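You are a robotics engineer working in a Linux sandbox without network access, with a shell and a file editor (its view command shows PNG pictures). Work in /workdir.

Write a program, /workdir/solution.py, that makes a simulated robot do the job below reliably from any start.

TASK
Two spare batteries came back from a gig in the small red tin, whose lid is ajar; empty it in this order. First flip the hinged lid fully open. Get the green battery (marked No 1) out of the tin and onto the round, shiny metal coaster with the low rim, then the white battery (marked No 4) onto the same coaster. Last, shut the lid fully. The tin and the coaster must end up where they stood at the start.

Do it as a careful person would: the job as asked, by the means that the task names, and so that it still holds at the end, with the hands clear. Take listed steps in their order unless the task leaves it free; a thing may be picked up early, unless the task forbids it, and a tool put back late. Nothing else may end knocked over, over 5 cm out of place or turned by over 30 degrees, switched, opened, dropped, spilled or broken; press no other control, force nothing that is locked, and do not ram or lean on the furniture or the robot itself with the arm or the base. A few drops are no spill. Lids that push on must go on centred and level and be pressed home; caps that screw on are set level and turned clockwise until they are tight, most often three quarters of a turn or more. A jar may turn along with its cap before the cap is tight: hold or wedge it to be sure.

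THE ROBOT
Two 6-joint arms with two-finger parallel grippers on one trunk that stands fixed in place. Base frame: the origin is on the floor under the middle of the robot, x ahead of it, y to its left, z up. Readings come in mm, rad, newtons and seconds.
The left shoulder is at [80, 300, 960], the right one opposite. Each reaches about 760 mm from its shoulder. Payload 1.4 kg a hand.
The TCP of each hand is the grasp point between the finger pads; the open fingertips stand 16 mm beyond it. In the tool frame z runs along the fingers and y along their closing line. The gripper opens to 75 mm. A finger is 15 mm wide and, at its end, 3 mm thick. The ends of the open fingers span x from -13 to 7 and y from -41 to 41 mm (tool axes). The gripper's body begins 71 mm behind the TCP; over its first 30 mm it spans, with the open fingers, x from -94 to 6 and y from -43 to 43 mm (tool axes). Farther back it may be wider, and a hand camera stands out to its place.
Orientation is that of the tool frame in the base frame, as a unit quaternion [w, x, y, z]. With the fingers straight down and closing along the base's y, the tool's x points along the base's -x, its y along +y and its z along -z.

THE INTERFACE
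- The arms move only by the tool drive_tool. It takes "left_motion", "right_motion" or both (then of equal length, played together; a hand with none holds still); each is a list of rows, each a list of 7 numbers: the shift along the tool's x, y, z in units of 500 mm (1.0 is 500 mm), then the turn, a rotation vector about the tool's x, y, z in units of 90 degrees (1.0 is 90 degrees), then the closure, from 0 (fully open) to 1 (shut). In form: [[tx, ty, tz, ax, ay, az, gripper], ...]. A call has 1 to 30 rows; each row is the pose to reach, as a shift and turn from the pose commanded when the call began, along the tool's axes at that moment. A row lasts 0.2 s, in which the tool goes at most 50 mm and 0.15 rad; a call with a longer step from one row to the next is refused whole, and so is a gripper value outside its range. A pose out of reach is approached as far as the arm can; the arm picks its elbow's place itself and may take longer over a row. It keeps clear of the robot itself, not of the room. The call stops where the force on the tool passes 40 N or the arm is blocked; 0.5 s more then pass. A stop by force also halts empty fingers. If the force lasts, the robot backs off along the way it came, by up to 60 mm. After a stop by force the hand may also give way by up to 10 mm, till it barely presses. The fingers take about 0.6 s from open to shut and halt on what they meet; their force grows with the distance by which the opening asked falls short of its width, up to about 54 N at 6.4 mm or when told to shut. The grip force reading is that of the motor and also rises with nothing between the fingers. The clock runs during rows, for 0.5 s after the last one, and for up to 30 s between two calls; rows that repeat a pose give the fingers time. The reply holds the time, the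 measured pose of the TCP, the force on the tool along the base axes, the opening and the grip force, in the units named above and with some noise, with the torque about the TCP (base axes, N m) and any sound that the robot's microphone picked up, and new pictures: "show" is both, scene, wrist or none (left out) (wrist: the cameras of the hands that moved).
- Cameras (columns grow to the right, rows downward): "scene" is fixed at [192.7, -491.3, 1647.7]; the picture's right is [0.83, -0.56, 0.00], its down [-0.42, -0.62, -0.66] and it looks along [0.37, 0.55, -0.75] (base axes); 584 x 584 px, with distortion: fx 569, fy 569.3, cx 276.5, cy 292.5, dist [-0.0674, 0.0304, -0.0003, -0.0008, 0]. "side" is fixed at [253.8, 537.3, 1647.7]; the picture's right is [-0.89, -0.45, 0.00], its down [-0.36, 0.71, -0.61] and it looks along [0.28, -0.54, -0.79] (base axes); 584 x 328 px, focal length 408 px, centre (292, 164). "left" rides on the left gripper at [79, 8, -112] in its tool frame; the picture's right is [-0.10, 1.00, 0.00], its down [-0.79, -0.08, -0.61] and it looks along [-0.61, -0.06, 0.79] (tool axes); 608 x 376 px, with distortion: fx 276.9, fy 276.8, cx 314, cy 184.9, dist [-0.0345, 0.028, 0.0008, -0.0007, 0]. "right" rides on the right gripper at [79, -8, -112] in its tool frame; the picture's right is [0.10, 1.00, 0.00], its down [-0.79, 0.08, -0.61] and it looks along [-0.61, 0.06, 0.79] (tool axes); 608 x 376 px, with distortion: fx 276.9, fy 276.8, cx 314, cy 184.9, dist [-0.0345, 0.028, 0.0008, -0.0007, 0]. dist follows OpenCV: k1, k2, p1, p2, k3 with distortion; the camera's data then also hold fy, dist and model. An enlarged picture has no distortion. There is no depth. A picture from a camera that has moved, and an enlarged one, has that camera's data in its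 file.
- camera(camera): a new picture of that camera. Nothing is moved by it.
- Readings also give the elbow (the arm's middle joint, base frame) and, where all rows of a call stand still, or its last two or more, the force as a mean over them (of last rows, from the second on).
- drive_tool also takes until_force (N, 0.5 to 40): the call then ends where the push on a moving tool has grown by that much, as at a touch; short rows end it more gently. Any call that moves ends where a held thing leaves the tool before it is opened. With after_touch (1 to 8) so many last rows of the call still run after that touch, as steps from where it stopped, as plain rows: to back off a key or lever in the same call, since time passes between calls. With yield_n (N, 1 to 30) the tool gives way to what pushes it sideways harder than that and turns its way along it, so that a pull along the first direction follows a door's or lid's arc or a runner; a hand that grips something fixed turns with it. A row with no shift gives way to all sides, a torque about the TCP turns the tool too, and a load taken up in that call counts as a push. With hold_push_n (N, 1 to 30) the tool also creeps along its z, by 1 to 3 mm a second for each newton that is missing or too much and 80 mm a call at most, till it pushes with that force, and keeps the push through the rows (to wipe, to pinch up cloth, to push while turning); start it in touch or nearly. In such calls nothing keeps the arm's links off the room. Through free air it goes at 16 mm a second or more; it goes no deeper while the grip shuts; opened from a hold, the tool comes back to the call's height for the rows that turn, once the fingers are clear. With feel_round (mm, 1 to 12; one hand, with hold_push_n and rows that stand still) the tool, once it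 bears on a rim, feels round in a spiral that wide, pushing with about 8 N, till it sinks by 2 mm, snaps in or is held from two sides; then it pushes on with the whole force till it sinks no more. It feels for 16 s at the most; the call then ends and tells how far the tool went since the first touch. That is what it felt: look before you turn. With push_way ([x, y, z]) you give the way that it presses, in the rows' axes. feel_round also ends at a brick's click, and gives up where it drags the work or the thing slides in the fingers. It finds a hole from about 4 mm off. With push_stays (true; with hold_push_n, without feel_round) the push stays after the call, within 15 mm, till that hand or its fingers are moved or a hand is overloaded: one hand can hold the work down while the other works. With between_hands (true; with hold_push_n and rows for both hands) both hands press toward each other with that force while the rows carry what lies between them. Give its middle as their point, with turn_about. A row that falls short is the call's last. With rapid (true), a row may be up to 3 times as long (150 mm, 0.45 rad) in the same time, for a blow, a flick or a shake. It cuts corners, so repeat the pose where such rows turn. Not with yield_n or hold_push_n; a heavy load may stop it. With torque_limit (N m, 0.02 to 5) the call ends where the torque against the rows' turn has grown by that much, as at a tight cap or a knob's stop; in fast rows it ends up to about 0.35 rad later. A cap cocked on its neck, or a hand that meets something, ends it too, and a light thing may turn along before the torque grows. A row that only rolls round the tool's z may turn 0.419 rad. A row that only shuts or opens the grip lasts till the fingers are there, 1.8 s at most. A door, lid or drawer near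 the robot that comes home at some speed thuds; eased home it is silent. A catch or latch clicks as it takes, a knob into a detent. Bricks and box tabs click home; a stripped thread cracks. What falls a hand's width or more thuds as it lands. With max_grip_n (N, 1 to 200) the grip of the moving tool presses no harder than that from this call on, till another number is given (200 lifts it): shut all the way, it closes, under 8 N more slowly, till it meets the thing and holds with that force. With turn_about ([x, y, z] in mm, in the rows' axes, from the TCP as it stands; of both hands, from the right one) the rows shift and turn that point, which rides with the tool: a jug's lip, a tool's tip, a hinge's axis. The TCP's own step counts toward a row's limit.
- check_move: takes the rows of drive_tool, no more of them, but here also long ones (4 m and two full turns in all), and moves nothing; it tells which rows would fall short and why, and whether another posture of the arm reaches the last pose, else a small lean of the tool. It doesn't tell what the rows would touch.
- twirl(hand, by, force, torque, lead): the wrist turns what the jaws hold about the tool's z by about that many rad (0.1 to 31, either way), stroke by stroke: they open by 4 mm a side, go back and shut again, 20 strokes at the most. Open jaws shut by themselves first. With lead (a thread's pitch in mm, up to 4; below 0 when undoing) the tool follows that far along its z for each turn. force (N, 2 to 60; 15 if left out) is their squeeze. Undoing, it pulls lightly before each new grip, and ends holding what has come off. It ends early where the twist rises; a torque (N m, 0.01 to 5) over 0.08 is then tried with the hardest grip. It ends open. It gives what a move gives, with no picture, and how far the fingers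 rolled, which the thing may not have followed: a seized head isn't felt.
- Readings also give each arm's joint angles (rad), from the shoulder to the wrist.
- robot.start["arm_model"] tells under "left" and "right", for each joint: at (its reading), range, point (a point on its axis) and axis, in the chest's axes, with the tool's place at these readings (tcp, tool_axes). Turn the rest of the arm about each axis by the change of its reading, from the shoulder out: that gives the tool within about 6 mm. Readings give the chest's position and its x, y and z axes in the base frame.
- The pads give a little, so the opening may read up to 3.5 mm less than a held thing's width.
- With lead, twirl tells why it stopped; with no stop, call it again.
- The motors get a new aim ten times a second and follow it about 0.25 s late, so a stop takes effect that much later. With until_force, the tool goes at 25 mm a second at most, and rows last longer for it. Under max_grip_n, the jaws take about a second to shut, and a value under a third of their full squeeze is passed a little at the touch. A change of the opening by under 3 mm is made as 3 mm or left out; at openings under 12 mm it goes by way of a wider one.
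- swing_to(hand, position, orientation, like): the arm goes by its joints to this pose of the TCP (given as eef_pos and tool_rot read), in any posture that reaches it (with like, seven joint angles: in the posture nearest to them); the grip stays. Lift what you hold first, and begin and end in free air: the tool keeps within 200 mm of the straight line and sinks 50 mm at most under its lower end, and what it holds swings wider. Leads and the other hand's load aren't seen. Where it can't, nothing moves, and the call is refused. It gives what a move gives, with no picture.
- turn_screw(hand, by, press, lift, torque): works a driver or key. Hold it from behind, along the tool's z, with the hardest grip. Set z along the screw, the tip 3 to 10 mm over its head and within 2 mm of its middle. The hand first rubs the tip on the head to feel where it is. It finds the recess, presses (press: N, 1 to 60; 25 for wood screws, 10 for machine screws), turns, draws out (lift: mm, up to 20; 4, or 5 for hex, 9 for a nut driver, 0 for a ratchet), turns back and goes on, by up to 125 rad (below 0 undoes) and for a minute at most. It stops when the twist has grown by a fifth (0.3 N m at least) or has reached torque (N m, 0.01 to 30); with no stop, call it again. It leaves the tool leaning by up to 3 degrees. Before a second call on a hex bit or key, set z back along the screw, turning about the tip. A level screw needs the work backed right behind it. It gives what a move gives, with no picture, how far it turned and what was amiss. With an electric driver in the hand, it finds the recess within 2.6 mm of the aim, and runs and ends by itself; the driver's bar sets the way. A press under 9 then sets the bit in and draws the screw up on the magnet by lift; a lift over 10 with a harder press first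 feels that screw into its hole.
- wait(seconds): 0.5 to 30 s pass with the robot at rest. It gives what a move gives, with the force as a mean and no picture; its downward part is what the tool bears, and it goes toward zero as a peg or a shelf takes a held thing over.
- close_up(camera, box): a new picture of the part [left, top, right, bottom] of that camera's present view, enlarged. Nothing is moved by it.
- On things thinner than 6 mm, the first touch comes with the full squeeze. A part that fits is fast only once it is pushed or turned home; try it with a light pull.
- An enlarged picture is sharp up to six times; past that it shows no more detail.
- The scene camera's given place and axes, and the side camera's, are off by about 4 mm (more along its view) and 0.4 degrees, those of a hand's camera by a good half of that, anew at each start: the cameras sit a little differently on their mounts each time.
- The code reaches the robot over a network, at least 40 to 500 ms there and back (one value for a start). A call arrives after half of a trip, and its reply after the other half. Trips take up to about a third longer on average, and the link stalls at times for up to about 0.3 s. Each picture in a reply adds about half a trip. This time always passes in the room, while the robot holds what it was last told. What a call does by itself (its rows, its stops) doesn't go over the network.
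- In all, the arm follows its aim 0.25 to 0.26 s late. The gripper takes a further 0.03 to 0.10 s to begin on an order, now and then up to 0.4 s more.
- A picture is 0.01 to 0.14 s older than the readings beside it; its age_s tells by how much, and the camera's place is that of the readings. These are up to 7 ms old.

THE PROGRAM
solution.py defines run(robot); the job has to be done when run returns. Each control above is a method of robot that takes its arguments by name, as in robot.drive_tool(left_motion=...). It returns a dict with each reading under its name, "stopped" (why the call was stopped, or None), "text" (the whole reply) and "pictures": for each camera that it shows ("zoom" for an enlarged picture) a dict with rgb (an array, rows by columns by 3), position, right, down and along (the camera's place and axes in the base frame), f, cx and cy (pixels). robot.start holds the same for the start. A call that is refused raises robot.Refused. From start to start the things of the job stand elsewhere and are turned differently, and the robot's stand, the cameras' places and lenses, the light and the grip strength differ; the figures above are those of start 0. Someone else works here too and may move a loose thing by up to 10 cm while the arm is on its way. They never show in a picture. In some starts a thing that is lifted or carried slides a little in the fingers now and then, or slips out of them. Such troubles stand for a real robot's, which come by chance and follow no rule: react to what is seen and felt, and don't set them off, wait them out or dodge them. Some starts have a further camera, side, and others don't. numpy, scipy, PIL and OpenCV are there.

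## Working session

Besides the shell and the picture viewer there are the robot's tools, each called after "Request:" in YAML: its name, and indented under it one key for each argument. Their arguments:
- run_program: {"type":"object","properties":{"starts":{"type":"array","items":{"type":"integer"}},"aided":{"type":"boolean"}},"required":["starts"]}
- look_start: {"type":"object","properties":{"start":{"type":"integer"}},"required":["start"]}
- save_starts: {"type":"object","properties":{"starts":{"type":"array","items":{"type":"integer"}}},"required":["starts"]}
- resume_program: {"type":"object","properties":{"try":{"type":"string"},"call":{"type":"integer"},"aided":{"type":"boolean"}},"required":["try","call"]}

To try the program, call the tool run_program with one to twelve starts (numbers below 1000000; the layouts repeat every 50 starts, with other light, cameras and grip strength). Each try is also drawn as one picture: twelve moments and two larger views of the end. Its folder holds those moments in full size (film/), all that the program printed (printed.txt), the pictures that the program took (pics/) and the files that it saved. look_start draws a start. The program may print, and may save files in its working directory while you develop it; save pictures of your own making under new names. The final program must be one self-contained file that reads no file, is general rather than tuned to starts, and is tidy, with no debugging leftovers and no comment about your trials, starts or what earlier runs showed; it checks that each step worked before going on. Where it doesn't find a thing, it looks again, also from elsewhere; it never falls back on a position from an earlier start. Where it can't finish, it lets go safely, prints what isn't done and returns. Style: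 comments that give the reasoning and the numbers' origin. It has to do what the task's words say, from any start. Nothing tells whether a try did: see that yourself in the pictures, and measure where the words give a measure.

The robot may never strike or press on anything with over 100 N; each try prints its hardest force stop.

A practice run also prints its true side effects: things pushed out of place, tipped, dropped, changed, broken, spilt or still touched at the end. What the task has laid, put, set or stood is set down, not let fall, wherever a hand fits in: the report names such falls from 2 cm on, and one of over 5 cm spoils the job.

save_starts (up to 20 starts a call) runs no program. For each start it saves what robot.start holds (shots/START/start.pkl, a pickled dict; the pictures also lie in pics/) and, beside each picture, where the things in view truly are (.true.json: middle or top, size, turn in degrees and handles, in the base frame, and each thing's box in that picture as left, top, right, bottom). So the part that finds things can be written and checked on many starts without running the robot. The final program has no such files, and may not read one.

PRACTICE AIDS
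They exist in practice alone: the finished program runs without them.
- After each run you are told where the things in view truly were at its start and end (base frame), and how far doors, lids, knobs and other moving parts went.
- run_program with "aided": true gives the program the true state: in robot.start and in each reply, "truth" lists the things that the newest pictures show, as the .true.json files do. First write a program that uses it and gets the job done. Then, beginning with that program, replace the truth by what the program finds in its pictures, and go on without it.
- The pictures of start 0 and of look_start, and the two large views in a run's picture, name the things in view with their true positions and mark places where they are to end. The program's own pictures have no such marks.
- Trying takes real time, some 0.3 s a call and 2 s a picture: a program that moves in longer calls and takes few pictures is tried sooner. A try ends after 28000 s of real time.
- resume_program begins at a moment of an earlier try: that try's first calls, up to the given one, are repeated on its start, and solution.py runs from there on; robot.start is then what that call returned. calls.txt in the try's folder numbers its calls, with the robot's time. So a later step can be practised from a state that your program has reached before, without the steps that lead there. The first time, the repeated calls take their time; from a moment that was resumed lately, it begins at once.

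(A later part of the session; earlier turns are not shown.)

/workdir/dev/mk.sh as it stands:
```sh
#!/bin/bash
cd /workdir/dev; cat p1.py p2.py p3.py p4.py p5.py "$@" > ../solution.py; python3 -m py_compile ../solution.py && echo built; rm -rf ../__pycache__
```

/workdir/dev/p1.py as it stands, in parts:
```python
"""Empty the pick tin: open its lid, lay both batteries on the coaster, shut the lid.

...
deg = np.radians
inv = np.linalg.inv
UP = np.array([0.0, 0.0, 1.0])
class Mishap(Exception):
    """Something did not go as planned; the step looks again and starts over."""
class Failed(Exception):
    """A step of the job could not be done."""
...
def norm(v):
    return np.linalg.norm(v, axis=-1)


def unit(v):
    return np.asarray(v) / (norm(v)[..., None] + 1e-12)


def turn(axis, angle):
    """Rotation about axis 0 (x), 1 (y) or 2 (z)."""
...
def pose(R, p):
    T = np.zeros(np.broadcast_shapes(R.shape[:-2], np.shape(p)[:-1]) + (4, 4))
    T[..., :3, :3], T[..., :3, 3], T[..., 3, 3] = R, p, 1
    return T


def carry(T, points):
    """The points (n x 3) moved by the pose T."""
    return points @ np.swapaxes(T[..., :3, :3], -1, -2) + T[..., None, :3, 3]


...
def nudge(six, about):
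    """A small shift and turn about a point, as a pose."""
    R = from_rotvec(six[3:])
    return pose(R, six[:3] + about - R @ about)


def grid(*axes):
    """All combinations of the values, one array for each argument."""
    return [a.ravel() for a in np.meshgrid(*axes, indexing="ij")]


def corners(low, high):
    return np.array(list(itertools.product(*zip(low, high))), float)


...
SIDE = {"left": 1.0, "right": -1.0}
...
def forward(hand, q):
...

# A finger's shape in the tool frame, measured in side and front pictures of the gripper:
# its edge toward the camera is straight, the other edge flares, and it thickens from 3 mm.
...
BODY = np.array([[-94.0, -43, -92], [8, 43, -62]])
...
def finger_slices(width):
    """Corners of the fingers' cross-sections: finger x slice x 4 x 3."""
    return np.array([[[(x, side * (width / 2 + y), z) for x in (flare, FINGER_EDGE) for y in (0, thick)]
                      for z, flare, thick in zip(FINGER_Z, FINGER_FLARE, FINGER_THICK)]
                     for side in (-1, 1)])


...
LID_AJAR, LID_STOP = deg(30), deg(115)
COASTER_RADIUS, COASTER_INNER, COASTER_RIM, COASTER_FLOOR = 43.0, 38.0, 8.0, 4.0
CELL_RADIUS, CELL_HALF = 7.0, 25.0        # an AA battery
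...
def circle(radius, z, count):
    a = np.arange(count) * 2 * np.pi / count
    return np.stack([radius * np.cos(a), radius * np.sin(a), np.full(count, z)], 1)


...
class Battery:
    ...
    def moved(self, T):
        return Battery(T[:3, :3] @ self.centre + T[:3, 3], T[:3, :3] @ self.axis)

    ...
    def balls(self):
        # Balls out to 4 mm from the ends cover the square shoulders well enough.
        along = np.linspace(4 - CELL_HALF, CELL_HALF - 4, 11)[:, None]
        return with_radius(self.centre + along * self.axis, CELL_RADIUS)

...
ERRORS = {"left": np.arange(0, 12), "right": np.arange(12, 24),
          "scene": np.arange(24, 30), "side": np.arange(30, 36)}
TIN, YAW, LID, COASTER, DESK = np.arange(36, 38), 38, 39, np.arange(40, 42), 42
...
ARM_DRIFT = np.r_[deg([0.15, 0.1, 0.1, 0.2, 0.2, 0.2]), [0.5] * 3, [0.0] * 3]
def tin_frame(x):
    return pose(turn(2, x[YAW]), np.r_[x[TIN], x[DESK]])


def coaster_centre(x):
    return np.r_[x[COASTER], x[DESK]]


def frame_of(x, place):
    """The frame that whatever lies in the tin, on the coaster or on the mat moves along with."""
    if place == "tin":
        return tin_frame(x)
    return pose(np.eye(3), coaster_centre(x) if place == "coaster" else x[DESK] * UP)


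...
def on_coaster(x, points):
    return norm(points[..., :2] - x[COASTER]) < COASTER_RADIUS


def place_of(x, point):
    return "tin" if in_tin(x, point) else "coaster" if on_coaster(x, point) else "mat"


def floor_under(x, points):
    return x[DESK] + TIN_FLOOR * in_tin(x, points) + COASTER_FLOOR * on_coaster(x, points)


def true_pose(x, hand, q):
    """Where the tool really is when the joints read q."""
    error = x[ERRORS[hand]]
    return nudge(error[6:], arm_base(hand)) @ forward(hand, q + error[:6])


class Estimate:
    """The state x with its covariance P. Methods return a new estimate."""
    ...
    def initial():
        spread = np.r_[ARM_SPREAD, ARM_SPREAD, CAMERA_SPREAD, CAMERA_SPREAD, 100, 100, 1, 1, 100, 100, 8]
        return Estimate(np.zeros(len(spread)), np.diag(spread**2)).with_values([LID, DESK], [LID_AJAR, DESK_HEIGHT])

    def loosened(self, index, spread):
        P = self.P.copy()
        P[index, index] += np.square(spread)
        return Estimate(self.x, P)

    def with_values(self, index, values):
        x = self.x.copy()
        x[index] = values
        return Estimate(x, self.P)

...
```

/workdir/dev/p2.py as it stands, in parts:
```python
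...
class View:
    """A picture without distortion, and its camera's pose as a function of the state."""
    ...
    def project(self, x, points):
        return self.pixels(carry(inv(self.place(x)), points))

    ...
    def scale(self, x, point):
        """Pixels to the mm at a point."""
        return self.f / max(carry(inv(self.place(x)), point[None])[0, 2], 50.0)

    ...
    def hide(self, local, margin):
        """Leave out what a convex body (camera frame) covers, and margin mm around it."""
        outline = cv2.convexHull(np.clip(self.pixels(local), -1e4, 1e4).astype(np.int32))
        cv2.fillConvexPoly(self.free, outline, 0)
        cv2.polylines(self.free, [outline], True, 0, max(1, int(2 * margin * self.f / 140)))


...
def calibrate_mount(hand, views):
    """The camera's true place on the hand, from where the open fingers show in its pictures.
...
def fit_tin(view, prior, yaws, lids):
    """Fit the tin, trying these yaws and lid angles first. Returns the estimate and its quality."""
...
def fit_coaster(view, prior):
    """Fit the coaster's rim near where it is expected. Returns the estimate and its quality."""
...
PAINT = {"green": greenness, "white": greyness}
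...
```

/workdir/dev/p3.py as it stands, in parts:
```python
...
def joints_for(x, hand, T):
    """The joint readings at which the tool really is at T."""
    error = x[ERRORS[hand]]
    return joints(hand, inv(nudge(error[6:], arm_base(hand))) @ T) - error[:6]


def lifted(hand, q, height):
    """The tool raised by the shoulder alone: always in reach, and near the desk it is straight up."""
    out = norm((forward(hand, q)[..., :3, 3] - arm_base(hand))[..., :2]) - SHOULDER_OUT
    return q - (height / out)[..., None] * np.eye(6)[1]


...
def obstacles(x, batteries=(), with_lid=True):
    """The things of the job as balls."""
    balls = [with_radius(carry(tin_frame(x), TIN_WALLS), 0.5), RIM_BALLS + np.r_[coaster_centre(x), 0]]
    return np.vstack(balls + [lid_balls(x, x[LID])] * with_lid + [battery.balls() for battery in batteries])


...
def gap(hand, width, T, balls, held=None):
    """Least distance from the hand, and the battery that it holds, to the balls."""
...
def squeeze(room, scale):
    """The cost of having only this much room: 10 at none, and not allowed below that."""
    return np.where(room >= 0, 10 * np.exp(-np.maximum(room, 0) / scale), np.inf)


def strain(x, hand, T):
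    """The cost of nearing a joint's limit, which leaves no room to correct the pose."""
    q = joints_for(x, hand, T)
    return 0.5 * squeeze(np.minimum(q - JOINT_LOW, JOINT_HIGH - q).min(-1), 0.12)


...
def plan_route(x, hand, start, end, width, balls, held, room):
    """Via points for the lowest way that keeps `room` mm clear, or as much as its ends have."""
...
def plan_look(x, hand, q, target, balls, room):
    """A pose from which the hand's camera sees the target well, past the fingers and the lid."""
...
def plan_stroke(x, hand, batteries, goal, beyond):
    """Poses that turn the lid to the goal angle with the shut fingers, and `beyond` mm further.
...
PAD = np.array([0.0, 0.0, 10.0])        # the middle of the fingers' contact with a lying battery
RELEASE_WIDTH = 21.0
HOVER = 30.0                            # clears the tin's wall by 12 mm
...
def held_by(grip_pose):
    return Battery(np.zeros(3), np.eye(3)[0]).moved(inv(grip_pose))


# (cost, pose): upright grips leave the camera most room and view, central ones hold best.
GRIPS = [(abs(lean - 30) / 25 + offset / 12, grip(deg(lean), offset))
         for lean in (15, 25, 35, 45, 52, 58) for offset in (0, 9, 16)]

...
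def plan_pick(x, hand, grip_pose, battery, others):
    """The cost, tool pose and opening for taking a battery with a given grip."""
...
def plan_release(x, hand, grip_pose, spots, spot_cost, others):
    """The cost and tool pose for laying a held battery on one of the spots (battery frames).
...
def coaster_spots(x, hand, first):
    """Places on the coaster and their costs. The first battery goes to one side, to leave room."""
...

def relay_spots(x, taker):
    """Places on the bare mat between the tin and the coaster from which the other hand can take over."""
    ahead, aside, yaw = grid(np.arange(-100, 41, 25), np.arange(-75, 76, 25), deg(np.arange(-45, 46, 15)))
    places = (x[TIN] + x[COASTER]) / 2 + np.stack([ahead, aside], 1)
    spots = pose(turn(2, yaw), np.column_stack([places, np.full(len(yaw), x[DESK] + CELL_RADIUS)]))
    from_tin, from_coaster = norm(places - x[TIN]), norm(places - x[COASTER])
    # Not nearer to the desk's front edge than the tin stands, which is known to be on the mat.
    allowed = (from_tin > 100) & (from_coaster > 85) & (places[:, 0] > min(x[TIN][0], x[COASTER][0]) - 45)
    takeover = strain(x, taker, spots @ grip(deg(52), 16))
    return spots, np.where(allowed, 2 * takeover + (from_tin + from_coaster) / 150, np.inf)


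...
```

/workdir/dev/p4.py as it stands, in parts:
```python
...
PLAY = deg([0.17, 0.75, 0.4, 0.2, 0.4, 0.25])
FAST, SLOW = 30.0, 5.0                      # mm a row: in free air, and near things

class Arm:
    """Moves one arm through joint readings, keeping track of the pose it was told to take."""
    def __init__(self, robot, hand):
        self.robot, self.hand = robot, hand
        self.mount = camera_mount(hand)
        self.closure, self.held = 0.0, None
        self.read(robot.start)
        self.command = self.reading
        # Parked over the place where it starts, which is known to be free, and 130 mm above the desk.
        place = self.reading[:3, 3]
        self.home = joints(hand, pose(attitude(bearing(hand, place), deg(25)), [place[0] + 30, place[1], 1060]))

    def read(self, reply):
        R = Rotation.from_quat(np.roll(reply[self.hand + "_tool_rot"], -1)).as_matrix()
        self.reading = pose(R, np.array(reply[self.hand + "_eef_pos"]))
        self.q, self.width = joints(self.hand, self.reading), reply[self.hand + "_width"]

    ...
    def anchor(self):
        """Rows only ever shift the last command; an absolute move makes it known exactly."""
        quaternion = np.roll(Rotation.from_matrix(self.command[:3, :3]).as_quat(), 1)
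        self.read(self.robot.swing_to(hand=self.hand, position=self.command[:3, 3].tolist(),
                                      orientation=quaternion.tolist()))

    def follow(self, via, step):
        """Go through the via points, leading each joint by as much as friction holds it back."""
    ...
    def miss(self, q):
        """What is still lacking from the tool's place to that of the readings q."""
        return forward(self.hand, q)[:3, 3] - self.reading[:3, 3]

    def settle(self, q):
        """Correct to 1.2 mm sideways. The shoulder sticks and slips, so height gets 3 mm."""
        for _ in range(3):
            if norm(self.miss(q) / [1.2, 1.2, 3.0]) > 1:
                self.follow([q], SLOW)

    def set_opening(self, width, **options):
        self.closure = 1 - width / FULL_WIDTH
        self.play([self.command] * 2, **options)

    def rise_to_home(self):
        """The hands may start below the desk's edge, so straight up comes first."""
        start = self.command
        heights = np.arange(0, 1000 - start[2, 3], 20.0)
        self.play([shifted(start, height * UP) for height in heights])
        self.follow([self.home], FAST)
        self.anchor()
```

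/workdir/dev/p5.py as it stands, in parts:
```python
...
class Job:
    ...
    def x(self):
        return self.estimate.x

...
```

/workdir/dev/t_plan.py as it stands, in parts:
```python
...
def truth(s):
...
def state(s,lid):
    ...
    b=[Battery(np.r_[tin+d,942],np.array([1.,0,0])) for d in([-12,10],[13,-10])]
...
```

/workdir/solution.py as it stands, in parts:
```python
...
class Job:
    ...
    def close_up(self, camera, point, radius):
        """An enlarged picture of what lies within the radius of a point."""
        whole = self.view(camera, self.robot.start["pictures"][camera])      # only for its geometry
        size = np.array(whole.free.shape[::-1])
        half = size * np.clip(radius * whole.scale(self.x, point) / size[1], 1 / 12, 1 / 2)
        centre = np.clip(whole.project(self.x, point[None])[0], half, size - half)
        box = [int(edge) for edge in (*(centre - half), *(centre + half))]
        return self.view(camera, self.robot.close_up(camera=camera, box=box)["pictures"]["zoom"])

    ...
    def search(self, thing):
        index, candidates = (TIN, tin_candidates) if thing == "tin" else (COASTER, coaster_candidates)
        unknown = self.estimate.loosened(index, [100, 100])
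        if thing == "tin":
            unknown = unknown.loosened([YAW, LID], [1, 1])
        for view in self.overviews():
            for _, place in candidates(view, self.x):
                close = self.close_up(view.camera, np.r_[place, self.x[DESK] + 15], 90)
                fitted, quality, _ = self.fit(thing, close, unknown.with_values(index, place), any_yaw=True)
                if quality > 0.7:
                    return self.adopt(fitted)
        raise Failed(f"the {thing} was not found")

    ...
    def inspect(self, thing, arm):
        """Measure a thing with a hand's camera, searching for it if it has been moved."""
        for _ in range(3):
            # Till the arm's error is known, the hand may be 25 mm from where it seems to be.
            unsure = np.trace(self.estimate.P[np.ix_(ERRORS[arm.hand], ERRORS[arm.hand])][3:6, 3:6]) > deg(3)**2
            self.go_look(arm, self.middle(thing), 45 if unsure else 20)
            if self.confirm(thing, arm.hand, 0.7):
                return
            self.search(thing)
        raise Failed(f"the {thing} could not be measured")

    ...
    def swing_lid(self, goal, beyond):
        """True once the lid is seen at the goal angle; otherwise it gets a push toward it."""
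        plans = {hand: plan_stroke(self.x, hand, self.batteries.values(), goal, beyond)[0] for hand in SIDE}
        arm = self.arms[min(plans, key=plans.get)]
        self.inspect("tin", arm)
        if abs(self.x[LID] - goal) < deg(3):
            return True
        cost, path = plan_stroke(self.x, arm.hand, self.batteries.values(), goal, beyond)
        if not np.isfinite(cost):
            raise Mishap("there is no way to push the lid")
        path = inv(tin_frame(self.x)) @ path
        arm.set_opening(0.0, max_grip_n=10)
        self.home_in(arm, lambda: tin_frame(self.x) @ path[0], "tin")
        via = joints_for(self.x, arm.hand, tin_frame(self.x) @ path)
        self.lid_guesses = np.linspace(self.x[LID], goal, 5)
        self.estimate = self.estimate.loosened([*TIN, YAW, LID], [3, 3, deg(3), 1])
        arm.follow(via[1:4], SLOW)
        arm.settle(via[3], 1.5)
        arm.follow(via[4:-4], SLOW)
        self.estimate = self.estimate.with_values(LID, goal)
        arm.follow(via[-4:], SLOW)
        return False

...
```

```bash
cd /workdir/dev; python3 - <<'E'
s=open('p3.py').read()
a=s.index("def relay_spots")
s=s[:a]+'''def relay_spots(x, taker, grip_pose):
    """Places on the bare mat near the tin and the coaster from which a hand can take over, and their costs."""
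    ahead, aside, yaw = grid(np.arange(-120, 41, 20), np.arange(-100, 101, 25), deg(np.arange(-45, 46, 15)))
    places = (x[TIN] + x[COASTER]) / 2 + np.stack([ahead, aside], 1)
    from_tin, from_coaster = norm(places - x[TIN]), norm(places - x[COASTER])
    # The mat is only known to reach as far toward the robot as the things on it do.
    keep = (from_tin > 95) & (from_coaster > 85) & (places[:, 0] > min(x[TIN][0], x[COASTER][0]) - 45)
    spots = pose(turn(2, yaw), np.column_stack([places, np.full(len(yaw), x[DESK] + CELL_RADIUS)]))[keep]
    takeover = spots @ grip_pose
    cost = 2 * strain(x, taker, takeover) + squeeze(gap(taker, 32, takeover, obstacles(x)) - 5, 12)
    cost += (from_tin + from_coaster)[keep] / 150
    best = np.argsort(cost)[:80]
    return spots[best], cost[best]


def plan_carry(x, battery, others):
    """The hand, the grip and spots(x) to lay the battery on, for its cheapest way to the coaster.

    Where no hand and grip suit both the tin and the coaster, the first leg ends on the mat.
    """
    first = not any(on_coaster(x, other.centre) for other in others)
    hands, grip_costs, grips = zip(*[(hand, *entry) for hand in SIDE for entry in GRIPS])
    picks = np.array([plan_pick(x, hand, g, battery, others)[0] for hand, g in zip(hands, grips)]) + grip_costs
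    releases = np.array([plan_release(x, hand, g, *coaster_spots(x, hand, first), others)[0]
                         for hand, g in zip(hands, grips)])
    direct, taker = (picks + releases).argmin(), (releases + grip_costs).argmin()
    # A battery that already lies on the mat is only laid there again if nothing else will do.
    detour = 1000 if place_of(x, battery.centre) == "mat" else 10
    if picks[direct] + releases[direct] < picks.min() + releases[taker] + detour:
        return hands[direct], grips[direct], lambda x: coaster_spots(x, hands[direct], first)
    if not np.isfinite(picks.min() + releases[taker]):
        raise Mishap("the battery or the coaster is out of reach")
    spots = relay_spots(x, hands[taker], grips[taker])
    giver = min(np.argsort(picks)[:8], key=lambda k: picks[k] + plan_release(x, hands[k], grips[k], *spots, others)[0])
    return hands[giver], grips[giver], lambda x: relay_spots(x, hands[taker], grips[taker])
'''
s=s.replace("for lean in (15, 25, 35, 45, 52, 58) for offset in (0, 9, 16)]","for lean in (15, 25, 35, 45, 52, 58) for offset in (0, 9, 15, 20)]")
s=s.replace("abs(lean - 30) / 25 + offset / 12","abs(lean - 30) / 25 + (offset / 13)**2")
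open('p3.py','w').write(s)
E
cat > t_carry.py <<'E'
__name__='x';exec(open('t_plan.py').read())
def gname(g):
    k=[i for i,(c,p) in enumerate(GRIPS) if p is g][0];return ((15,25,35,45,52,58)[k//4],(0,9,15,20)[k%4])
def describe(x,b,oth,depth=0):
    t=time.time()
    try:h,g,sp=plan_carry(x,b,oth)
    except Mishap:return 'NONE',None
    pc,T,w=plan_pick(x,h,g,b,oth)
    rc,U=plan_release(x,h,g,*sp(x),oth)
    if U is None:return 'NOREL',None
    nb=held_by(g).moved(U);B=U@inv(g)
    fall=nb.centre[2]-floor_under(x,nb.centre)-7;nb.centre[2]-=fall;nb.axis=unit(nb.axis*[1,1,0])
    o=f'{h[0]} {gname(g)} w{w:.0f} pick {pc:.1f} rel {rc:.1f} tw {np.degrees(np.arcsin(B[2,1])):.0f} fall {fall:.0f} {time.time()-t:.1f}s'
    if not on_coaster(x,nb.centre) and depth<2:
        o2,nb2=describe(x,nb,oth,depth+1);return o+f' RELAY {nb.centre[:2]} -> '+o2,nb2
    return o,nb
for s in map(int,sys.argv[1:]) if sys.argv[1:] else range(50):
    x,(g,w)=state(s,115)
    o,ng=describe(x,g,[w]);o2=describe(x,w,[ng])[0] if ng else ''
    print(s,x[TIN].round(),x[COASTER],'|',o,'||',o2,flush=True)
E
time python3 t_carry.py 0 1 2 3 12 48 35
```

```text
0 [620. 100.] [734. -16.] | l (35, 0) w20 pick 6.2 rel 10.6 tw -60 fall 12 2.0s || l (45, 0) w20 pick 3.9 rel 2.3 tw 0 fall 0 14.2s RELAY [577.2  -7.8] -> r (45, 15) w32 pick 1.4 rel 9.8 tw -45 fall 13 13.4s
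1 [620. 100.] [777. -55.] | l (35, 0) w20 pick 6.2 rel 5.8 tw -15 fall 3 1.2s RELAY [578.7 -27.2] -> r (45, 9) w32 pick 0.2 rel 11.6 tw -59 fall 11 1.0s || l (45, 0) w20 pick 3.9 rel 15.4 tw -30 fall 6 4.6s RELAY [578.7 -77.2] -> r (45, 20) w32 pick 0.1 rel 18.8 tw -45 fall 14 4.7s
2 [620. 100.] [760.  -3.] | l (35, 0) w20 pick 6.2 rel 4.0 tw -15 fall 3 2.0s RELAY [590.2  -1.3] -> r (45, 15) w32 pick 0.3 rel 11.8 tw -59 fall 11 1.7s || NOREL
3 [620.   0.] [745. -70.] | r (45, 0) w20 pick 15.1 rel 7.6 tw -45 fall 7 1.7s || r (52, 0) w24 pick 15.7 rel 15.3 tw -58 fall 12 12.1s
12 [620. 100.] [752.  -3.] | l (45, 0) w20 pick 7.0 rel 16.1 tw -60 fall 12 2.3s || l (45, 0) w20 pick 3.9 rel 26.0 tw -60 fall 12 9.8s
48 [620. 100.] [767.   9.] | l (35, 0) w20 pick 6.2 rel 6.0 tw -30 fall 6 2.0s RELAY [593.7 -45.2] -> r (35, 20) w32 pick 0.3 rel 12.7 tw -68 fall 8 1.6s || l (45, 0) w20 pick 3.9 rel 6.3 tw -30 fall 6 4.1s RELAY [593.7 -45.2] -> r (35, 15) w32 pick 0.5 rel 22.2 tw -59 fall 14 3.3s
35 [620. 100.] [764.  -7.] | l (35, 0) w20 pick 6.2 rel 4.1 tw -15 fall 3 1.8s RELAY [592.2  -3.3] -> r (45, 20) w32 pick 0.3 rel 12.2 tw 59 fall 10 1.4s || NOREL
real	1m37.588s
user	1m24.627s
sys	0m12.396s
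```

```bash
cd /workdir/dev; cat > p5.py <<'E'

# ------------------------------------------------------------------------------ the job

THINGS = {"tin": (TIN, tin_candidates), "coaster": (COASTER, coaster_candidates)}
LID_FORCE, BATTERY_FORCE = 10, 30           # N; a battery weighs 0.25 N and its can is steel
ATTEMPTS = 8                                # for each step; a relay and its check alone take three


class Job:
    def __init__(self, robot):
        self.robot = robot
        self.arms = {hand: Arm(robot, hand) for hand in SIDE}
        self.active = self.arms["left"]         # the arm that moved last
        self.fixed_cameras = [camera for camera in ("scene", "side") if camera in robot.start["pictures"]]
        self.estimate = Estimate.initial()
        self.batteries = {}                     # those that are known to lie somewhere, by colour
        self.lid_guesses = [LID_AJAR]

    @property
    def x(self):
        return self.estimate.x

    def obstacles(self):
        return obstacles(self.x, self.batteries.values())

    def others(self, colour):
        return [battery for other, battery in self.batteries.items() if other != colour]

    def middle(self, thing):
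        return np.r_[self.x[TIN], self.x[DESK] + 25] if thing == "tin" else coaster_centre(self.x) + COASTER_RIM * UP

    # ---- moving

    def take_over(self, arm):
        """Only one arm is over the desk at a time. On its first call it rises and checks its camera."""
        if arm is not self.active:
            self.park(self.active)
        self.active = arm
        if not arm.raised:
            views = [self.view(arm.hand, self.robot.start["pictures"][arm.hand])]
            arm.rise_to_home()
            arm.mount = calibrate_mount(arm.hand, views + [self.picture(arm.hand)])

    def travel(self, arm, q, room=15.0):
        via = plan_route(self.x, arm.hand, arm.q, q, max(arm.width, 0), self.obstacles(), arm.held, room)
        arm.follow(via[1:], CARRYING if arm.held else FAST)

    def park(self, arm):
        if arm.raised and norm(arm.miss(arm.home)) > 25:
            self.travel(arm, arm.home, 25.0)

    def home_in(self, arm, place, relative, rise=0.0):
        """Take the hand to `rise` mm over a pose given in a place's frame, and correct it by sight.

        Returns the joint readings for the pose itself.
        """
        def goal():
            return joints_for(self.x, arm.hand, frame_of(self.x, place) @ relative)

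        self.travel(arm, lifted(arm.hand, goal(), rise), 8.0 if arm.held else 15.0)
        for _ in range(3):
            if place in THINGS and not self.confirm(place, arm.hand):
                raise Mishap(f"the {place} is not where it was")
            q = lifted(arm.hand, goal(), rise)
            off = norm(arm.miss(q)[:2])
            arm.settle(q)
            if off < 2.5:
                break
        return goal()

    # ---- looking

    def view(self, camera, picture):
        if camera in self.fixed_cameras:
            given = pose(np.stack([picture[axis] for axis in ("right", "down", "along")], 1), picture["position"])
            return View(camera, picture, lambda x: nudge(x[ERRORS[camera]], given[:3, 3]) @ given)
        arm = self.arms[camera]
        q, mount = arm.q, arm.mount
        view = View(camera, picture, lambda x: true_pose(x, camera, q) @ mount)
        parts = [*finger_slices(arm.width).reshape(2, -1, 3), corners(*BODY)]
        if arm.held:
            parts.append((arm.held.balls()[[0, -1], None, :3] + corners([-8] * 3, [8] * 3)).reshape(-1, 3))
        for part in parts:
            view.hide(carry(inv(mount), part), 2.0)
        return view

    def picture(self, camera):
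        return self.view(camera, self.robot.camera(camera=camera)["pictures"][camera])

    def close_up(self, camera, point, radius):
        """An enlarged picture of what lies within the radius of a point."""
        whole = self.view(camera, self.robot.start["pictures"][camera])      # only for its geometry
        size = np.array(whole.free.shape[::-1])
        half = size * np.clip(radius * whole.scale(self.x, point) / size[1], 1 / 12, 1 / 2)
        centre = np.clip(whole.project(self.x, point[None])[0], half, size - half)
        box = [int(edge) for edge in (*(centre - half), *(centre + half))]
        return self.view(camera, self.robot.close_up(camera=camera, box=box)["pictures"]["zoom"])

    def fit(self, thing, view, prior, any_yaw=False):
        if view.camera in SIDE:
            prior = prior.loosened(ERRORS[view.camera], ARM_DRIFT)
        if thing == "coaster":
            fitted, quality = fit_coaster(view, prior)
        else:
            yaws = prior.x[YAW] + deg(np.arange(0, 360, 15) if any_yaw else [0])
            fitted, quality = fit_tin(view, prior, yaws, self.lid_guesses)
        return fitted, quality, prior.surprise(fitted)

    def adopt(self, fitted):
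        """Take over a new estimate; the batteries go along with what they lie on."""
        for colour, battery in self.batteries.items():
            place = place_of(self.x, battery.centre)
            self.batteries[colour] = battery.moved(frame_of(fitted.x, place) @ inv(frame_of(self.x, place)))
        self.estimate = fitted

    def confirm(self, thing, camera, least=0.55):
        """Refine the estimate with a close-up and return it. None if the thing is not where it was."""
        view = self.close_up(camera, self.middle(thing), 75)
        fitted, quality, surprise = self.fit(thing, view, self.estimate)
        if quality < least or surprise > 6:
            return None
        self.adopt(fitted)
        if thing == "tin":
            self.lid_guesses = [self.x[LID]]
        return view

    def overviews(self):
        """Pictures to search in: first those to be had without moving, then the hands' from over the desk."""
        for camera in [self.active.hand] * self.active.raised + self.fixed_cameras:
            yield self.picture(camera)
        for ahead, hand in itertools.product((540, 660), SIDE):
            self.go_look(self.arms[hand], np.array([ahead, 60 * SIDE[hand], self.x[DESK]]), 110)
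            yield self.picture(hand)

    def search(self, thing):
        index, candidates = THINGS[thing]
        for view in self.overviews():
            unknown = self.estimate.loosened(index, [100, 100])
            if thing == "tin":
                unknown = unknown.loosened([YAW, LID], [1, 1])
            for _, place in candidates(view, self.x):
                close = self.close_up(view.camera, np.r_[place, self.x[DESK] + 15], 90)
                fitted, quality, _ = self.fit(thing, close, unknown.with_values(index, place), any_yaw=True)
                if quality > 0.7:
                    return self.adopt(fitted)
        raise Failed(f"the {thing} was not found")

    def go_look(self, arm, target, room):
        self.take_over(arm)
        cost, T = plan_look(self.x, arm.hand, arm.q, target, self.obstacles(), room)
        if np.isfinite(cost):
            arm.closure = 0.0
            self.travel(arm, joints_for(self.x, arm.hand, T), room)

    def inspect(self, thing, arm):
        """Measure a thing with a hand's camera, searching for it if it has been moved. Returns the picture."""
        for _ in range(3):
            # Till the arm's error is known, the hand may be 25 mm from where it seems to be.
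            unsure = np.trace(self.estimate.P[np.ix_(ERRORS[arm.hand], ERRORS[arm.hand])][3:6, 3:6]) > deg(3)**2
            self.go_look(arm, self.middle(thing), 45 if unsure else 20)
            view = self.confirm(thing, arm.hand, 0.7)
            if view:
                return view
            self.search(thing)
        raise Failed(f"the {thing} could not be measured")

    def spot(self, colour, view, place, around, radius):
        """Whether the picture shows the battery lying at this place. What is known of it is set right."""
        known = self.batteries.get(colour)
        battery, score = find_battery(view, self.x, colour, around, radius, known.axis if known else None)
        if score > 0.5 and place_of(self.x, battery.centre) == place:
            self.batteries[colour] = battery
            return True
        if known and place_of(self.x, known.centre) == place:
            del self.batteries[colour]
        return False

    def examine(self, thing, arm):
        """Measure the tin or the coaster and the batteries that lie there."""
        view = self.inspect(thing, arm)
        for colour in PAINT:
            self.spot(colour, view, thing, self.middle(thing), 35)

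    def spot_on_mat(self, colour, arm, around):
        self.go_look(arm, around, 30)
        return self.spot(colour, self.close_up(arm.hand, around, 80), "mat", around, 55)

    def locate(self, colour, arm):
        """Measure a battery with a hand's camera: where it should be, else wherever it has got to."""
        expected = place_of(self.x, self.batteries[colour].centre) if colour in self.batteries else "tin"
        if expected == "mat" and self.spot_on_mat(colour, arm, self.batteries[colour].centre):
            return
        for thing in sorted(THINGS, key=lambda thing: thing != expected):
            self.examine(thing, arm)
            if colour in self.batteries:
                return
        between = np.r_[(self.x[TIN] + self.x[COASTER]) / 2, self.x[DESK]]
        for view in self.overviews():
            if view.camera in self.fixed_cameras:
                view = self.close_up(view.camera, between, 220)
            if self.spot(colour, view, "mat", between, 220) and self.spot_on_mat(colour, arm, self.batteries[colour].centre):
                return
        raise Mishap(f"the {colour} battery was not found")

    def survey(self):
        for thing in THINGS:
            self.search(thing)
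            for camera in self.fixed_cameras:
                self.confirm(thing, camera, 0.7)
        return True

    # ---- the lid

    def swing_lid(self, goal, beyond):
        """True once the lid is seen at the goal angle; otherwise it gets a push toward it."""
        plans = {hand: plan_stroke(self.x, hand, self.batteries.values(), goal, beyond)[0] for hand in SIDE}
        arm = self.arms[min(plans, key=plans.get)] if abs(self.x[LID] - goal) > deg(3) else self.active
        self.inspect("tin", arm)
        if abs(self.x[LID] - goal) < deg(3):
            return True
        cost, path = plan_stroke(self.x, arm.hand, self.batteries.values(), goal, beyond)
        if not np.isfinite(cost):
            raise Mishap("there is no way to push the lid")
        path = inv(tin_frame(self.x)) @ path
        arm.set_opening(0.0, max_grip_n=LID_FORCE)
        self.home_in(arm, "tin", path[0])
        via = joints_for(self.x, arm.hand, tin_frame(self.x) @ path)
        self.lid_guesses = np.linspace(self.x[LID], goal, 5)
        self.estimate = self.estimate.loosened([*TIN, YAW, LID], [3, 3, deg(3), 1])
        arm.follow(via[1:4], SLOW)
        arm.settle(via[3])
        arm.follow(via[4:-4], SLOW)
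        self.estimate = self.estimate.with_values(LID, goal)
        arm.follow(via[-4:], SLOW)
        return False

    # ---- the batteries

    def move_battery(self, colour):
        """True once the battery is seen lying on the coaster; otherwise it is brought one leg nearer."""
        self.locate(colour, self.active)
        if lies_within_rim(self.x, self.batteries[colour]):
            return True
        hand, grip_pose, spots = plan_carry(self.x, self.batteries[colour], self.others(colour))
        arm = self.arms[hand]
        # The hand that does it has to see both ends of the way itself.
        self.examine("coaster", arm)
        self.locate(colour, arm)
        self.pick(arm, colour, grip_pose)
        for _ in range(3):
            try:
                return self.lay(arm, colour, grip_pose, spots)
            except Mishap as mishap:
                if not arm.holds_battery():
                    raise
                print("Trying again:", mishap)
                self.back_off()
                self.search("coaster")
        raise Failed(f"the {colour} battery could not be laid down")

    def pick(self, arm, colour, grip_pose):
        battery = self.batteries[colour]
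        cost, T, width = plan_pick(self.x, arm.hand, grip_pose, battery, self.others(colour))
        if not np.isfinite(cost):
            raise Mishap(f"there is no way to take the {colour} battery")
        place = place_of(self.x, battery.centre)
        arm.set_opening(width)
        q = self.home_in(arm, place, inv(frame_of(self.x, place)) @ T, HOVER)
        arm.sink_to(q)
        arm.set_opening(0.0, max_grip_n=BATTERY_FORCE)
        if place == "tin":
            self.estimate = self.estimate.loosened([*TIN, YAW], [2, 2, deg(2)])
        if not arm.holds_battery():
            arm.set_opening(width)
            raise Mishap(f"the fingers closed to {arm.width:.0f} mm instead of on the {colour} battery")
        arm.held = held_by(grip_pose)
        del self.batteries[colour]
        arm.follow([lifted(arm.hand, q, HOVER)], SLOW)

    def lay(self, arm, colour, grip_pose, spots):
        cost, T = plan_release(self.x, arm.hand, grip_pose, *spots(self.x), self.others(colour))
        if not np.isfinite(cost):
            raise Mishap(f"there is no way to lay the {colour} battery down")
        place = place_of(self.x, arm.held.moved(T).centre)
        q = self.home_in(arm, place, inv(frame_of(self.x, place)) @ T, HOVER)
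        if not arm.holds_battery():
            raise Mishap(f"the {colour} battery slipped out of the fingers")
        arm.sink_to(q)
        arm.set_opening(RELEASE_WIDTH)
        self.batteries[colour], arm.held = arm.held.moved(true_pose(self.x, arm.hand, q)), None
        arm.follow([lifted(arm.hand, q, HOVER)], SLOW)
        return False

    # ---- when things go wrong

    def back_off(self):
        arm = self.active
        if not arm.holds_battery():
            arm.held = None
        if arm.raised and true_pose(self.x, arm.hand, arm.q)[2, 3] < self.x[DESK] + 60:
            arm.follow([lifted(arm.hand, arm.q, 25.0)], SLOW)

    def repeat(self, step):
        """Run a step, which looks before it acts, till it sees that it is done."""
        for _ in range(ATTEMPTS):
            try:
                if step():
                    return
            except Mishap as mishap:
                print("Trying again:", mishap)
                self.back_off()
        raise Failed("it went wrong too often")


def run(robot):
    job = Job(robot)
    steps = [("find the tin and the coaster", job.survey),
             ("open the lid", lambda: job.swing_lid(LID_STOP, 1.5)),
             ("lay the green battery on the coaster", lambda: job.move_battery("green")),
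             ("lay the white battery on the coaster", lambda: job.move_battery("white")),
             ("shut the lid", lambda: job.swing_lid(0.0, 3.0))]
    for name, step in steps:
        job.repeat(step)
        print("Done:", name)
    job.park(job.active)
E
python3 - <<'E'
s=open('/workdir/dev/p4.py').read()
s=s.replace("FAST, SLOW = 30.0, 5.0                      # mm a row: in free air, and near things","FAST, CARRYING, SLOW = 30.0, 15.0, 5.0      # mm a row: in free air, with a battery, and near things")
s=s.replace("self.closure, self.held = 0.0, None","self.closure, self.held, self.raised = 0.0, None, False")
s=s.replace('''        self.follow([self.home], FAST)
        self.anchor()''','''        self.raised = True
        self.follow([self.home], FAST)
        self.anchor()''')
s=s.replace('''    def set_opening(self''','''    def sink_to(self, q):
        """Come down on a pose. Aiming 1 mm low makes up for the shoulder's sticking."""
        self.follow([lifted(self.hand, q, -1.0)], SLOW)
        if self.miss(q)[2] < -6:        # on top of a battery or a wall it would stay 12 mm or more too high
            raise Mishap(f"the {self.hand} hand came down on something")

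    def holds_battery(self):
        """The pads give by up to 3.5 mm."""
        return self.closure == 1 and 2 * CELL_RADIUS - 4 < self.width < 2 * CELL_RADIUS + 1.5

    def set_opening(self''')
open('/workdir/dev/p4.py','w').write(s)
s=open('/workdir/dev/p3.py').read()
s=s.replace("return q - (height / out)[..., None] * np.eye(6)[1]","return q - np.asarray(height / out)[..., None] * np.eye(6)[1]")
open('/workdir/dev/p3.py','w').write(s)
s=open('/workdir/dev/p1.py').read()
s=s.replace('''def floor_under(x, points):''','''def lies_within_rim(x, battery):
    return (norm(battery.balls()[[0, -1], :2] - x[COASTER]) < COASTER_INNER - 2).all()


def floor_under(x, points):''')
open('/workdir/dev/p1.py','w').write(s)
E
cat > dbg.py <<'E'

# ---------------- development only
import pickle,time,traceback
np.set_printoptions(suppress=True,linewidth=200,precision=1)
_n=[0];_G={}
def _draw(view,x,name,extra=(),outl=True):
    im=np.clip(view.rgb,0,255).astype(np.uint8)[...,::-1].copy();im[view.free==0]//=2
    for o in(tin_outline,coaster_outline)*outl:
        px,_=o(view,x)
        for u,v in px(x):cv2.circle(im,(int(u*8),int(v*8)),6,(0,255,0),-1,cv2.LINE_AA,3)
    for u,v in extra:cv2.circle(im,(int(u*8),int(v*8)),12,(255,0,255),-1,cv2.LINE_AA,3)
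    _n[0]+=1;cv2.imwrite(f'd{_n[0]:02d}_{name}.jpg',im)
def _save(job,view,tag,**kw):
    raw=dict(view.raw);raw['rgb']=cv2.imencode('.png',np.ascontiguousarray(raw['rgb']))[1]
    d=dict(camera=view.camera,raw=raw,free=cv2.imencode('.png',view.free)[1],x=job.estimate.x,P=job.estimate.P,lids=job.lid_guesses,tag=tag,
           batteries={k:(b.centre,b.axis) for k,b in job.batteries.items()},truth=_G.get('truth'),**kw)
    if view.camera in SIDE:a=job.arms[view.camera];d.update(q=a.q,mount=a.mount,width=a.width,held=a.held and (a.held.centre,a.held.axis))
    pickle.dump(d,open(f'v{_n[0]:02d}.pkl','wb'))
_vi=View.__init__
def _vinit(self,camera,picture,place):_vi(self,camera,picture,place);self.raw=picture
View.__init__=_vinit
_fit=Job.fit
def _f(self,thing,view,prior,any_yaw=False):
    _G['job']=self
    t=time.time();r=_fit(self,thing,view,prior,any_yaw);x=r[0].x
    _draw(view,x,thing+'_'+view.camera);_save(self,view,thing,prior=(prior.x,prior.P),any_yaw=any_yaw,fitted=(x,r[0].P))
    print(f'  [{_n[0]}] fit {thing} {view.camera} q {r[1]:.2f} s {r[2]:.1f} tin {x[TIN]} yaw {np.degrees(x[YAW])%360-360:.1f} lid {np.degrees(x[LID]):.1f} co {x[COASTER]} desk {x[DESK]:.1f} {time.time()-t:.1f}s')
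    return r
Job.fit=_f
_fb=find_battery
def find_battery(view,x,colour,around,radius,last_axis=None):
    t=time.time();b,s=_fb(view,x,colour,around,radius,last_axis)
    if b:
        _draw(view,x,'b_'+colour,view.project(x,b.centre+np.array([-25,17.5,25])[:,None]*b.axis),False);_save(_G['job'],view,'battery',colour=colour,around=around,radius=radius,last_axis=last_axis,found=(b.centre,b.axis,s))
        tr=[np.array(k['centre']) for k in (_G.get('truth') or []) if 'battery' in k['name'] and 'centre' in k]
        tr=min(tr,key=lambda c:norm(c-b.centre)) if tr else None
        print(f'  [{_n[0]}] {colour} {s:.2f} {place_of(x,b.centre)} {b.centre} yaw {np.degrees(np.arctan2(b.axis[1],b.axis[0])):.0f} true {tr} {time.time()-t:.1f}s')
    return b,s
_fo=Arm.follow
def _follow(self,via,step):
    try:_fo(self,via,step)
    finally:print(f'    {self.hand} to {forward(self.hand,via[-1])[:3,3]} miss {self.miss(via[-1])} w {self.width} t {self.t} F {self.F}')
Arm.follow=_follow
_so=Arm.set_opening
def _seto(self,width,**o):
    _so(self,width,**o);print(f'    open {width} -> {self.width} t {self.t}')
    if _G.get('film') and self.raised and true_pose(_G['job'].x,self.hand,self.q)[2,3]<975:
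        j=_G['job'];p=true_pose(j.x,self.hand,self.q)[:3,3]
        for c in [self.hand]+j.fixed_cameras[:1]:
            v=j.close_up(c,p,60);_draw(v,j.x,'grip_'+c,(),False);_save(j,v,'grip')
Arm.set_opening=_seto
_rd=Arm.read
def _read(self,reply):
    _rd(self,reply);self.t=reply['t'];self.F=reply[self.hand+'_force']
    tx=reply['text']
    if 'reach' in tx or 'short' in tx or reply['stopped'] or 'sound' in tx.lower() or 'hear' in tx.lower():print('TEXT',tx[:260].replace('\n',' | '))
Arm.read=_read
def _gname(g):
    B=g[:3,:3];return f'lean {np.degrees(np.arccos(-B[2,2])):.0f} off {-(B@PAD+g[:3,3])[0]:.0f}'
_pc=plan_carry
def plan_carry(x,b,o):
    t=time.time();r=_pc(x,b,o);print(f'PLAN {r[0]} {_gname(r[1])} {time.time()-t:.1f}s');return r
_pk=Job.pick
def _pick(self,arm,colour,g):
    c,T,w=plan_pick(self.x,arm.hand,g,self.batteries[colour],self.others(colour));print(f'PICK {colour} cost {c:.1f} w {w} at {T[:3,3]}');return _pk(self,arm,colour,g)
Job.pick=_pick
_ly=Job.lay
def _lay(self,arm,colour,g,spots):
    c,T=plan_release(self.x,arm.hand,g,*spots(self.x),self.others(colour))
    if T is not None:
        B=T@inv(g);print(f'LAY {colour} cost {c:.1f} at {B[:3,3]} yaw {np.degrees(np.arctan2(B[1,0],B[0,0])):.0f} twist {np.degrees(np.arcsin(B[2,1])):.0f} slope {np.degrees(np.arcsin(-B[2,0])):.0f}')
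    return _ly(self,arm,colour,g,spots)
Job.lay=_lay
class _Proxy:
    def __init__(s,r):s._r=r;s.start=r.start;s.Refused=r.Refused
    def __getattr__(s,k):
        f=getattr(s._r,k)
        def g(**kw):
            r=f(**kw)
            if r.get('truth'):_G['truth']=r['truth']['things'] if isinstance(r['truth'],dict) else r['truth']
            return r
        return g
_run=run
def run(robot):
    _run(_Proxy(robot))
E
echo "_G['film']=True" > film.py
cat > off.py <<'E'
# offline helpers
import pickle,json,glob,time,sys,os
for f in('p1','p2','p3'):exec(open(f'/workdir/dev/{f}.py').read())
np.set_printoptions(suppress=True,linewidth=200,precision=1)
def load(f):
    d=pickle.load(open(f,'rb'));cam=d['camera'];p=d['raw']
    if p['rgb'].ndim<3:p['rgb']=cv2.imdecode(p['rgb'],-1);d['free']=cv2.imdecode(d['free'],-1)
    if cam in SIDE:v=View(cam,p,lambda x:true_pose(x,cam,d['q'])@d['mount'])
    else:
        C=pose(np.stack([p['right'],p['down'],p['along']],1),p['position']);v=View(cam,p,lambda x:nudge(x[ERRORS[cam]],C[:3,3])@C)
    v.free=d['free'];return v,d
E
./mk.sh dbg.py film.py; python3 - <<'E'
__name__='x'
import os;os.chdir('/workdir/dev')
exec(open('t_plan.py').read())
for s in range(50):print(s,*[v.round().astype(int).tolist() for v in truth(s)],end=' | ')
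E
head -c 900 ../shots/0/pics/*scene*.true.json
```

```text
built
0 [620, 100] [734, -16] | 1 [620, 100] [777, -55] | 2 [620, 100] [760, -3] | 3 [620, 0] [745, -70] | 4 [570, 50] [488, -80] | 5 [520, 100] [575, -51] | 6 [520, 100] [559, -34] | 7 [620, 100] [737, -31] | 8 [520, 150] [565, 0] | 9 [570, 100] [580, -15] | 10 [620, 0] [775, -147] | 11 [570, 100] [681, -46] | 12 [620, 100] [752, -3] | 13 [570, 100] [703, 39] | 14 [470, 100] [448, -48] | 15 [520, 50] [567, -63] | 16 [520, 150] [500, 16] | 17 [520, 100] [522, -20] | 18 [570, 50] [679, -73] | 19 [570, 100] [546, -39] | 20 [570, 50] [637, -72] | 21 [620, 0] [780, -126] | 22 [520, 100] [465, -43] | 23 [620, 0] [779, -122] | 24 [570, 50] [528, -96] | 25 [570, 50] [711, -79] | 26 [620, 0] [780, -130] | 27 [570, 100] [635, -40] | 28 [470, 50] [461, -78] | 29 [520, 100] [470, -39] | 30 [520, 150] [561, 6] | 31 [470, 150] [469, -3] | 32 [570, 50] [682, -103] | 33 [520, 100] [430, -64] | 34 [570, 50] [671, -91] | 35 [620, 100] [764, -7] | 36 [470, 100] [489, -24] | 37 [570, 50] [643, -111] | 38 [520, 100] [451, -35] | 39 [520, 100] [562, -45] | 40 [570, 50] [703, -99] | 41 [570, 150] [680, 24] | 42 [520, 100] [550, -33] | 43 [520, 50] [538, -74] | 44 [570, 100] [734, -53] | 45 [570, 50] [676, -101] | 46 [620, 100] [760, -11] | 47 [520, 100] [443, -38] | 48 [620, 100] [767, 9] | 49 [620, 0] [733, -85] | {"time_s": 0.0, "things": [{"name": "pick tin lid", "centre": [621.0, 101.0, 971.0], "handles": [[603.0, 80.0, 987.0]], "moves": "turns", "axis": [-0.77, 0.64, 0.0], "pivot": [641.0, 125.0, 954.0], "now": 29.6, "shut_open": [0.0, 115.0], "box": [262, 222, 320, 238]}, {"name": "rechargeable battery", "centre": [608.0, 110.0, 942.0], "size": [14.0, 50.0, 14.0], "yaw": -90.0, "tilt": 0, "foot_top_z": [935.0, 949.0], "box": [269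, 236, 295, 248]}, {"name": "metal coaster", "centre": [734.0, -16.0, 937.0], "size": [86.0, 86.0, 8.0], "yaw": 169.0, "tilt": 0, "foot_top_z": [933.0, 941.0], "box": [358, 237, 408, 275]}, {"name": "rechargeable battery", "centre": [633.0, 90.0, 942.0], "size": [14.0, 50.0, 14.0], "yaw": -90.0, "tilt": 0, "foot_top_z": [935.0, 949.0], "box": [287, 237, 313, 249]}, {"name": "clear key", "centre": [620.0, 369.0, 946.0], "handles": [[620.0, 369.0, 948.0]], "moves": "sli
```

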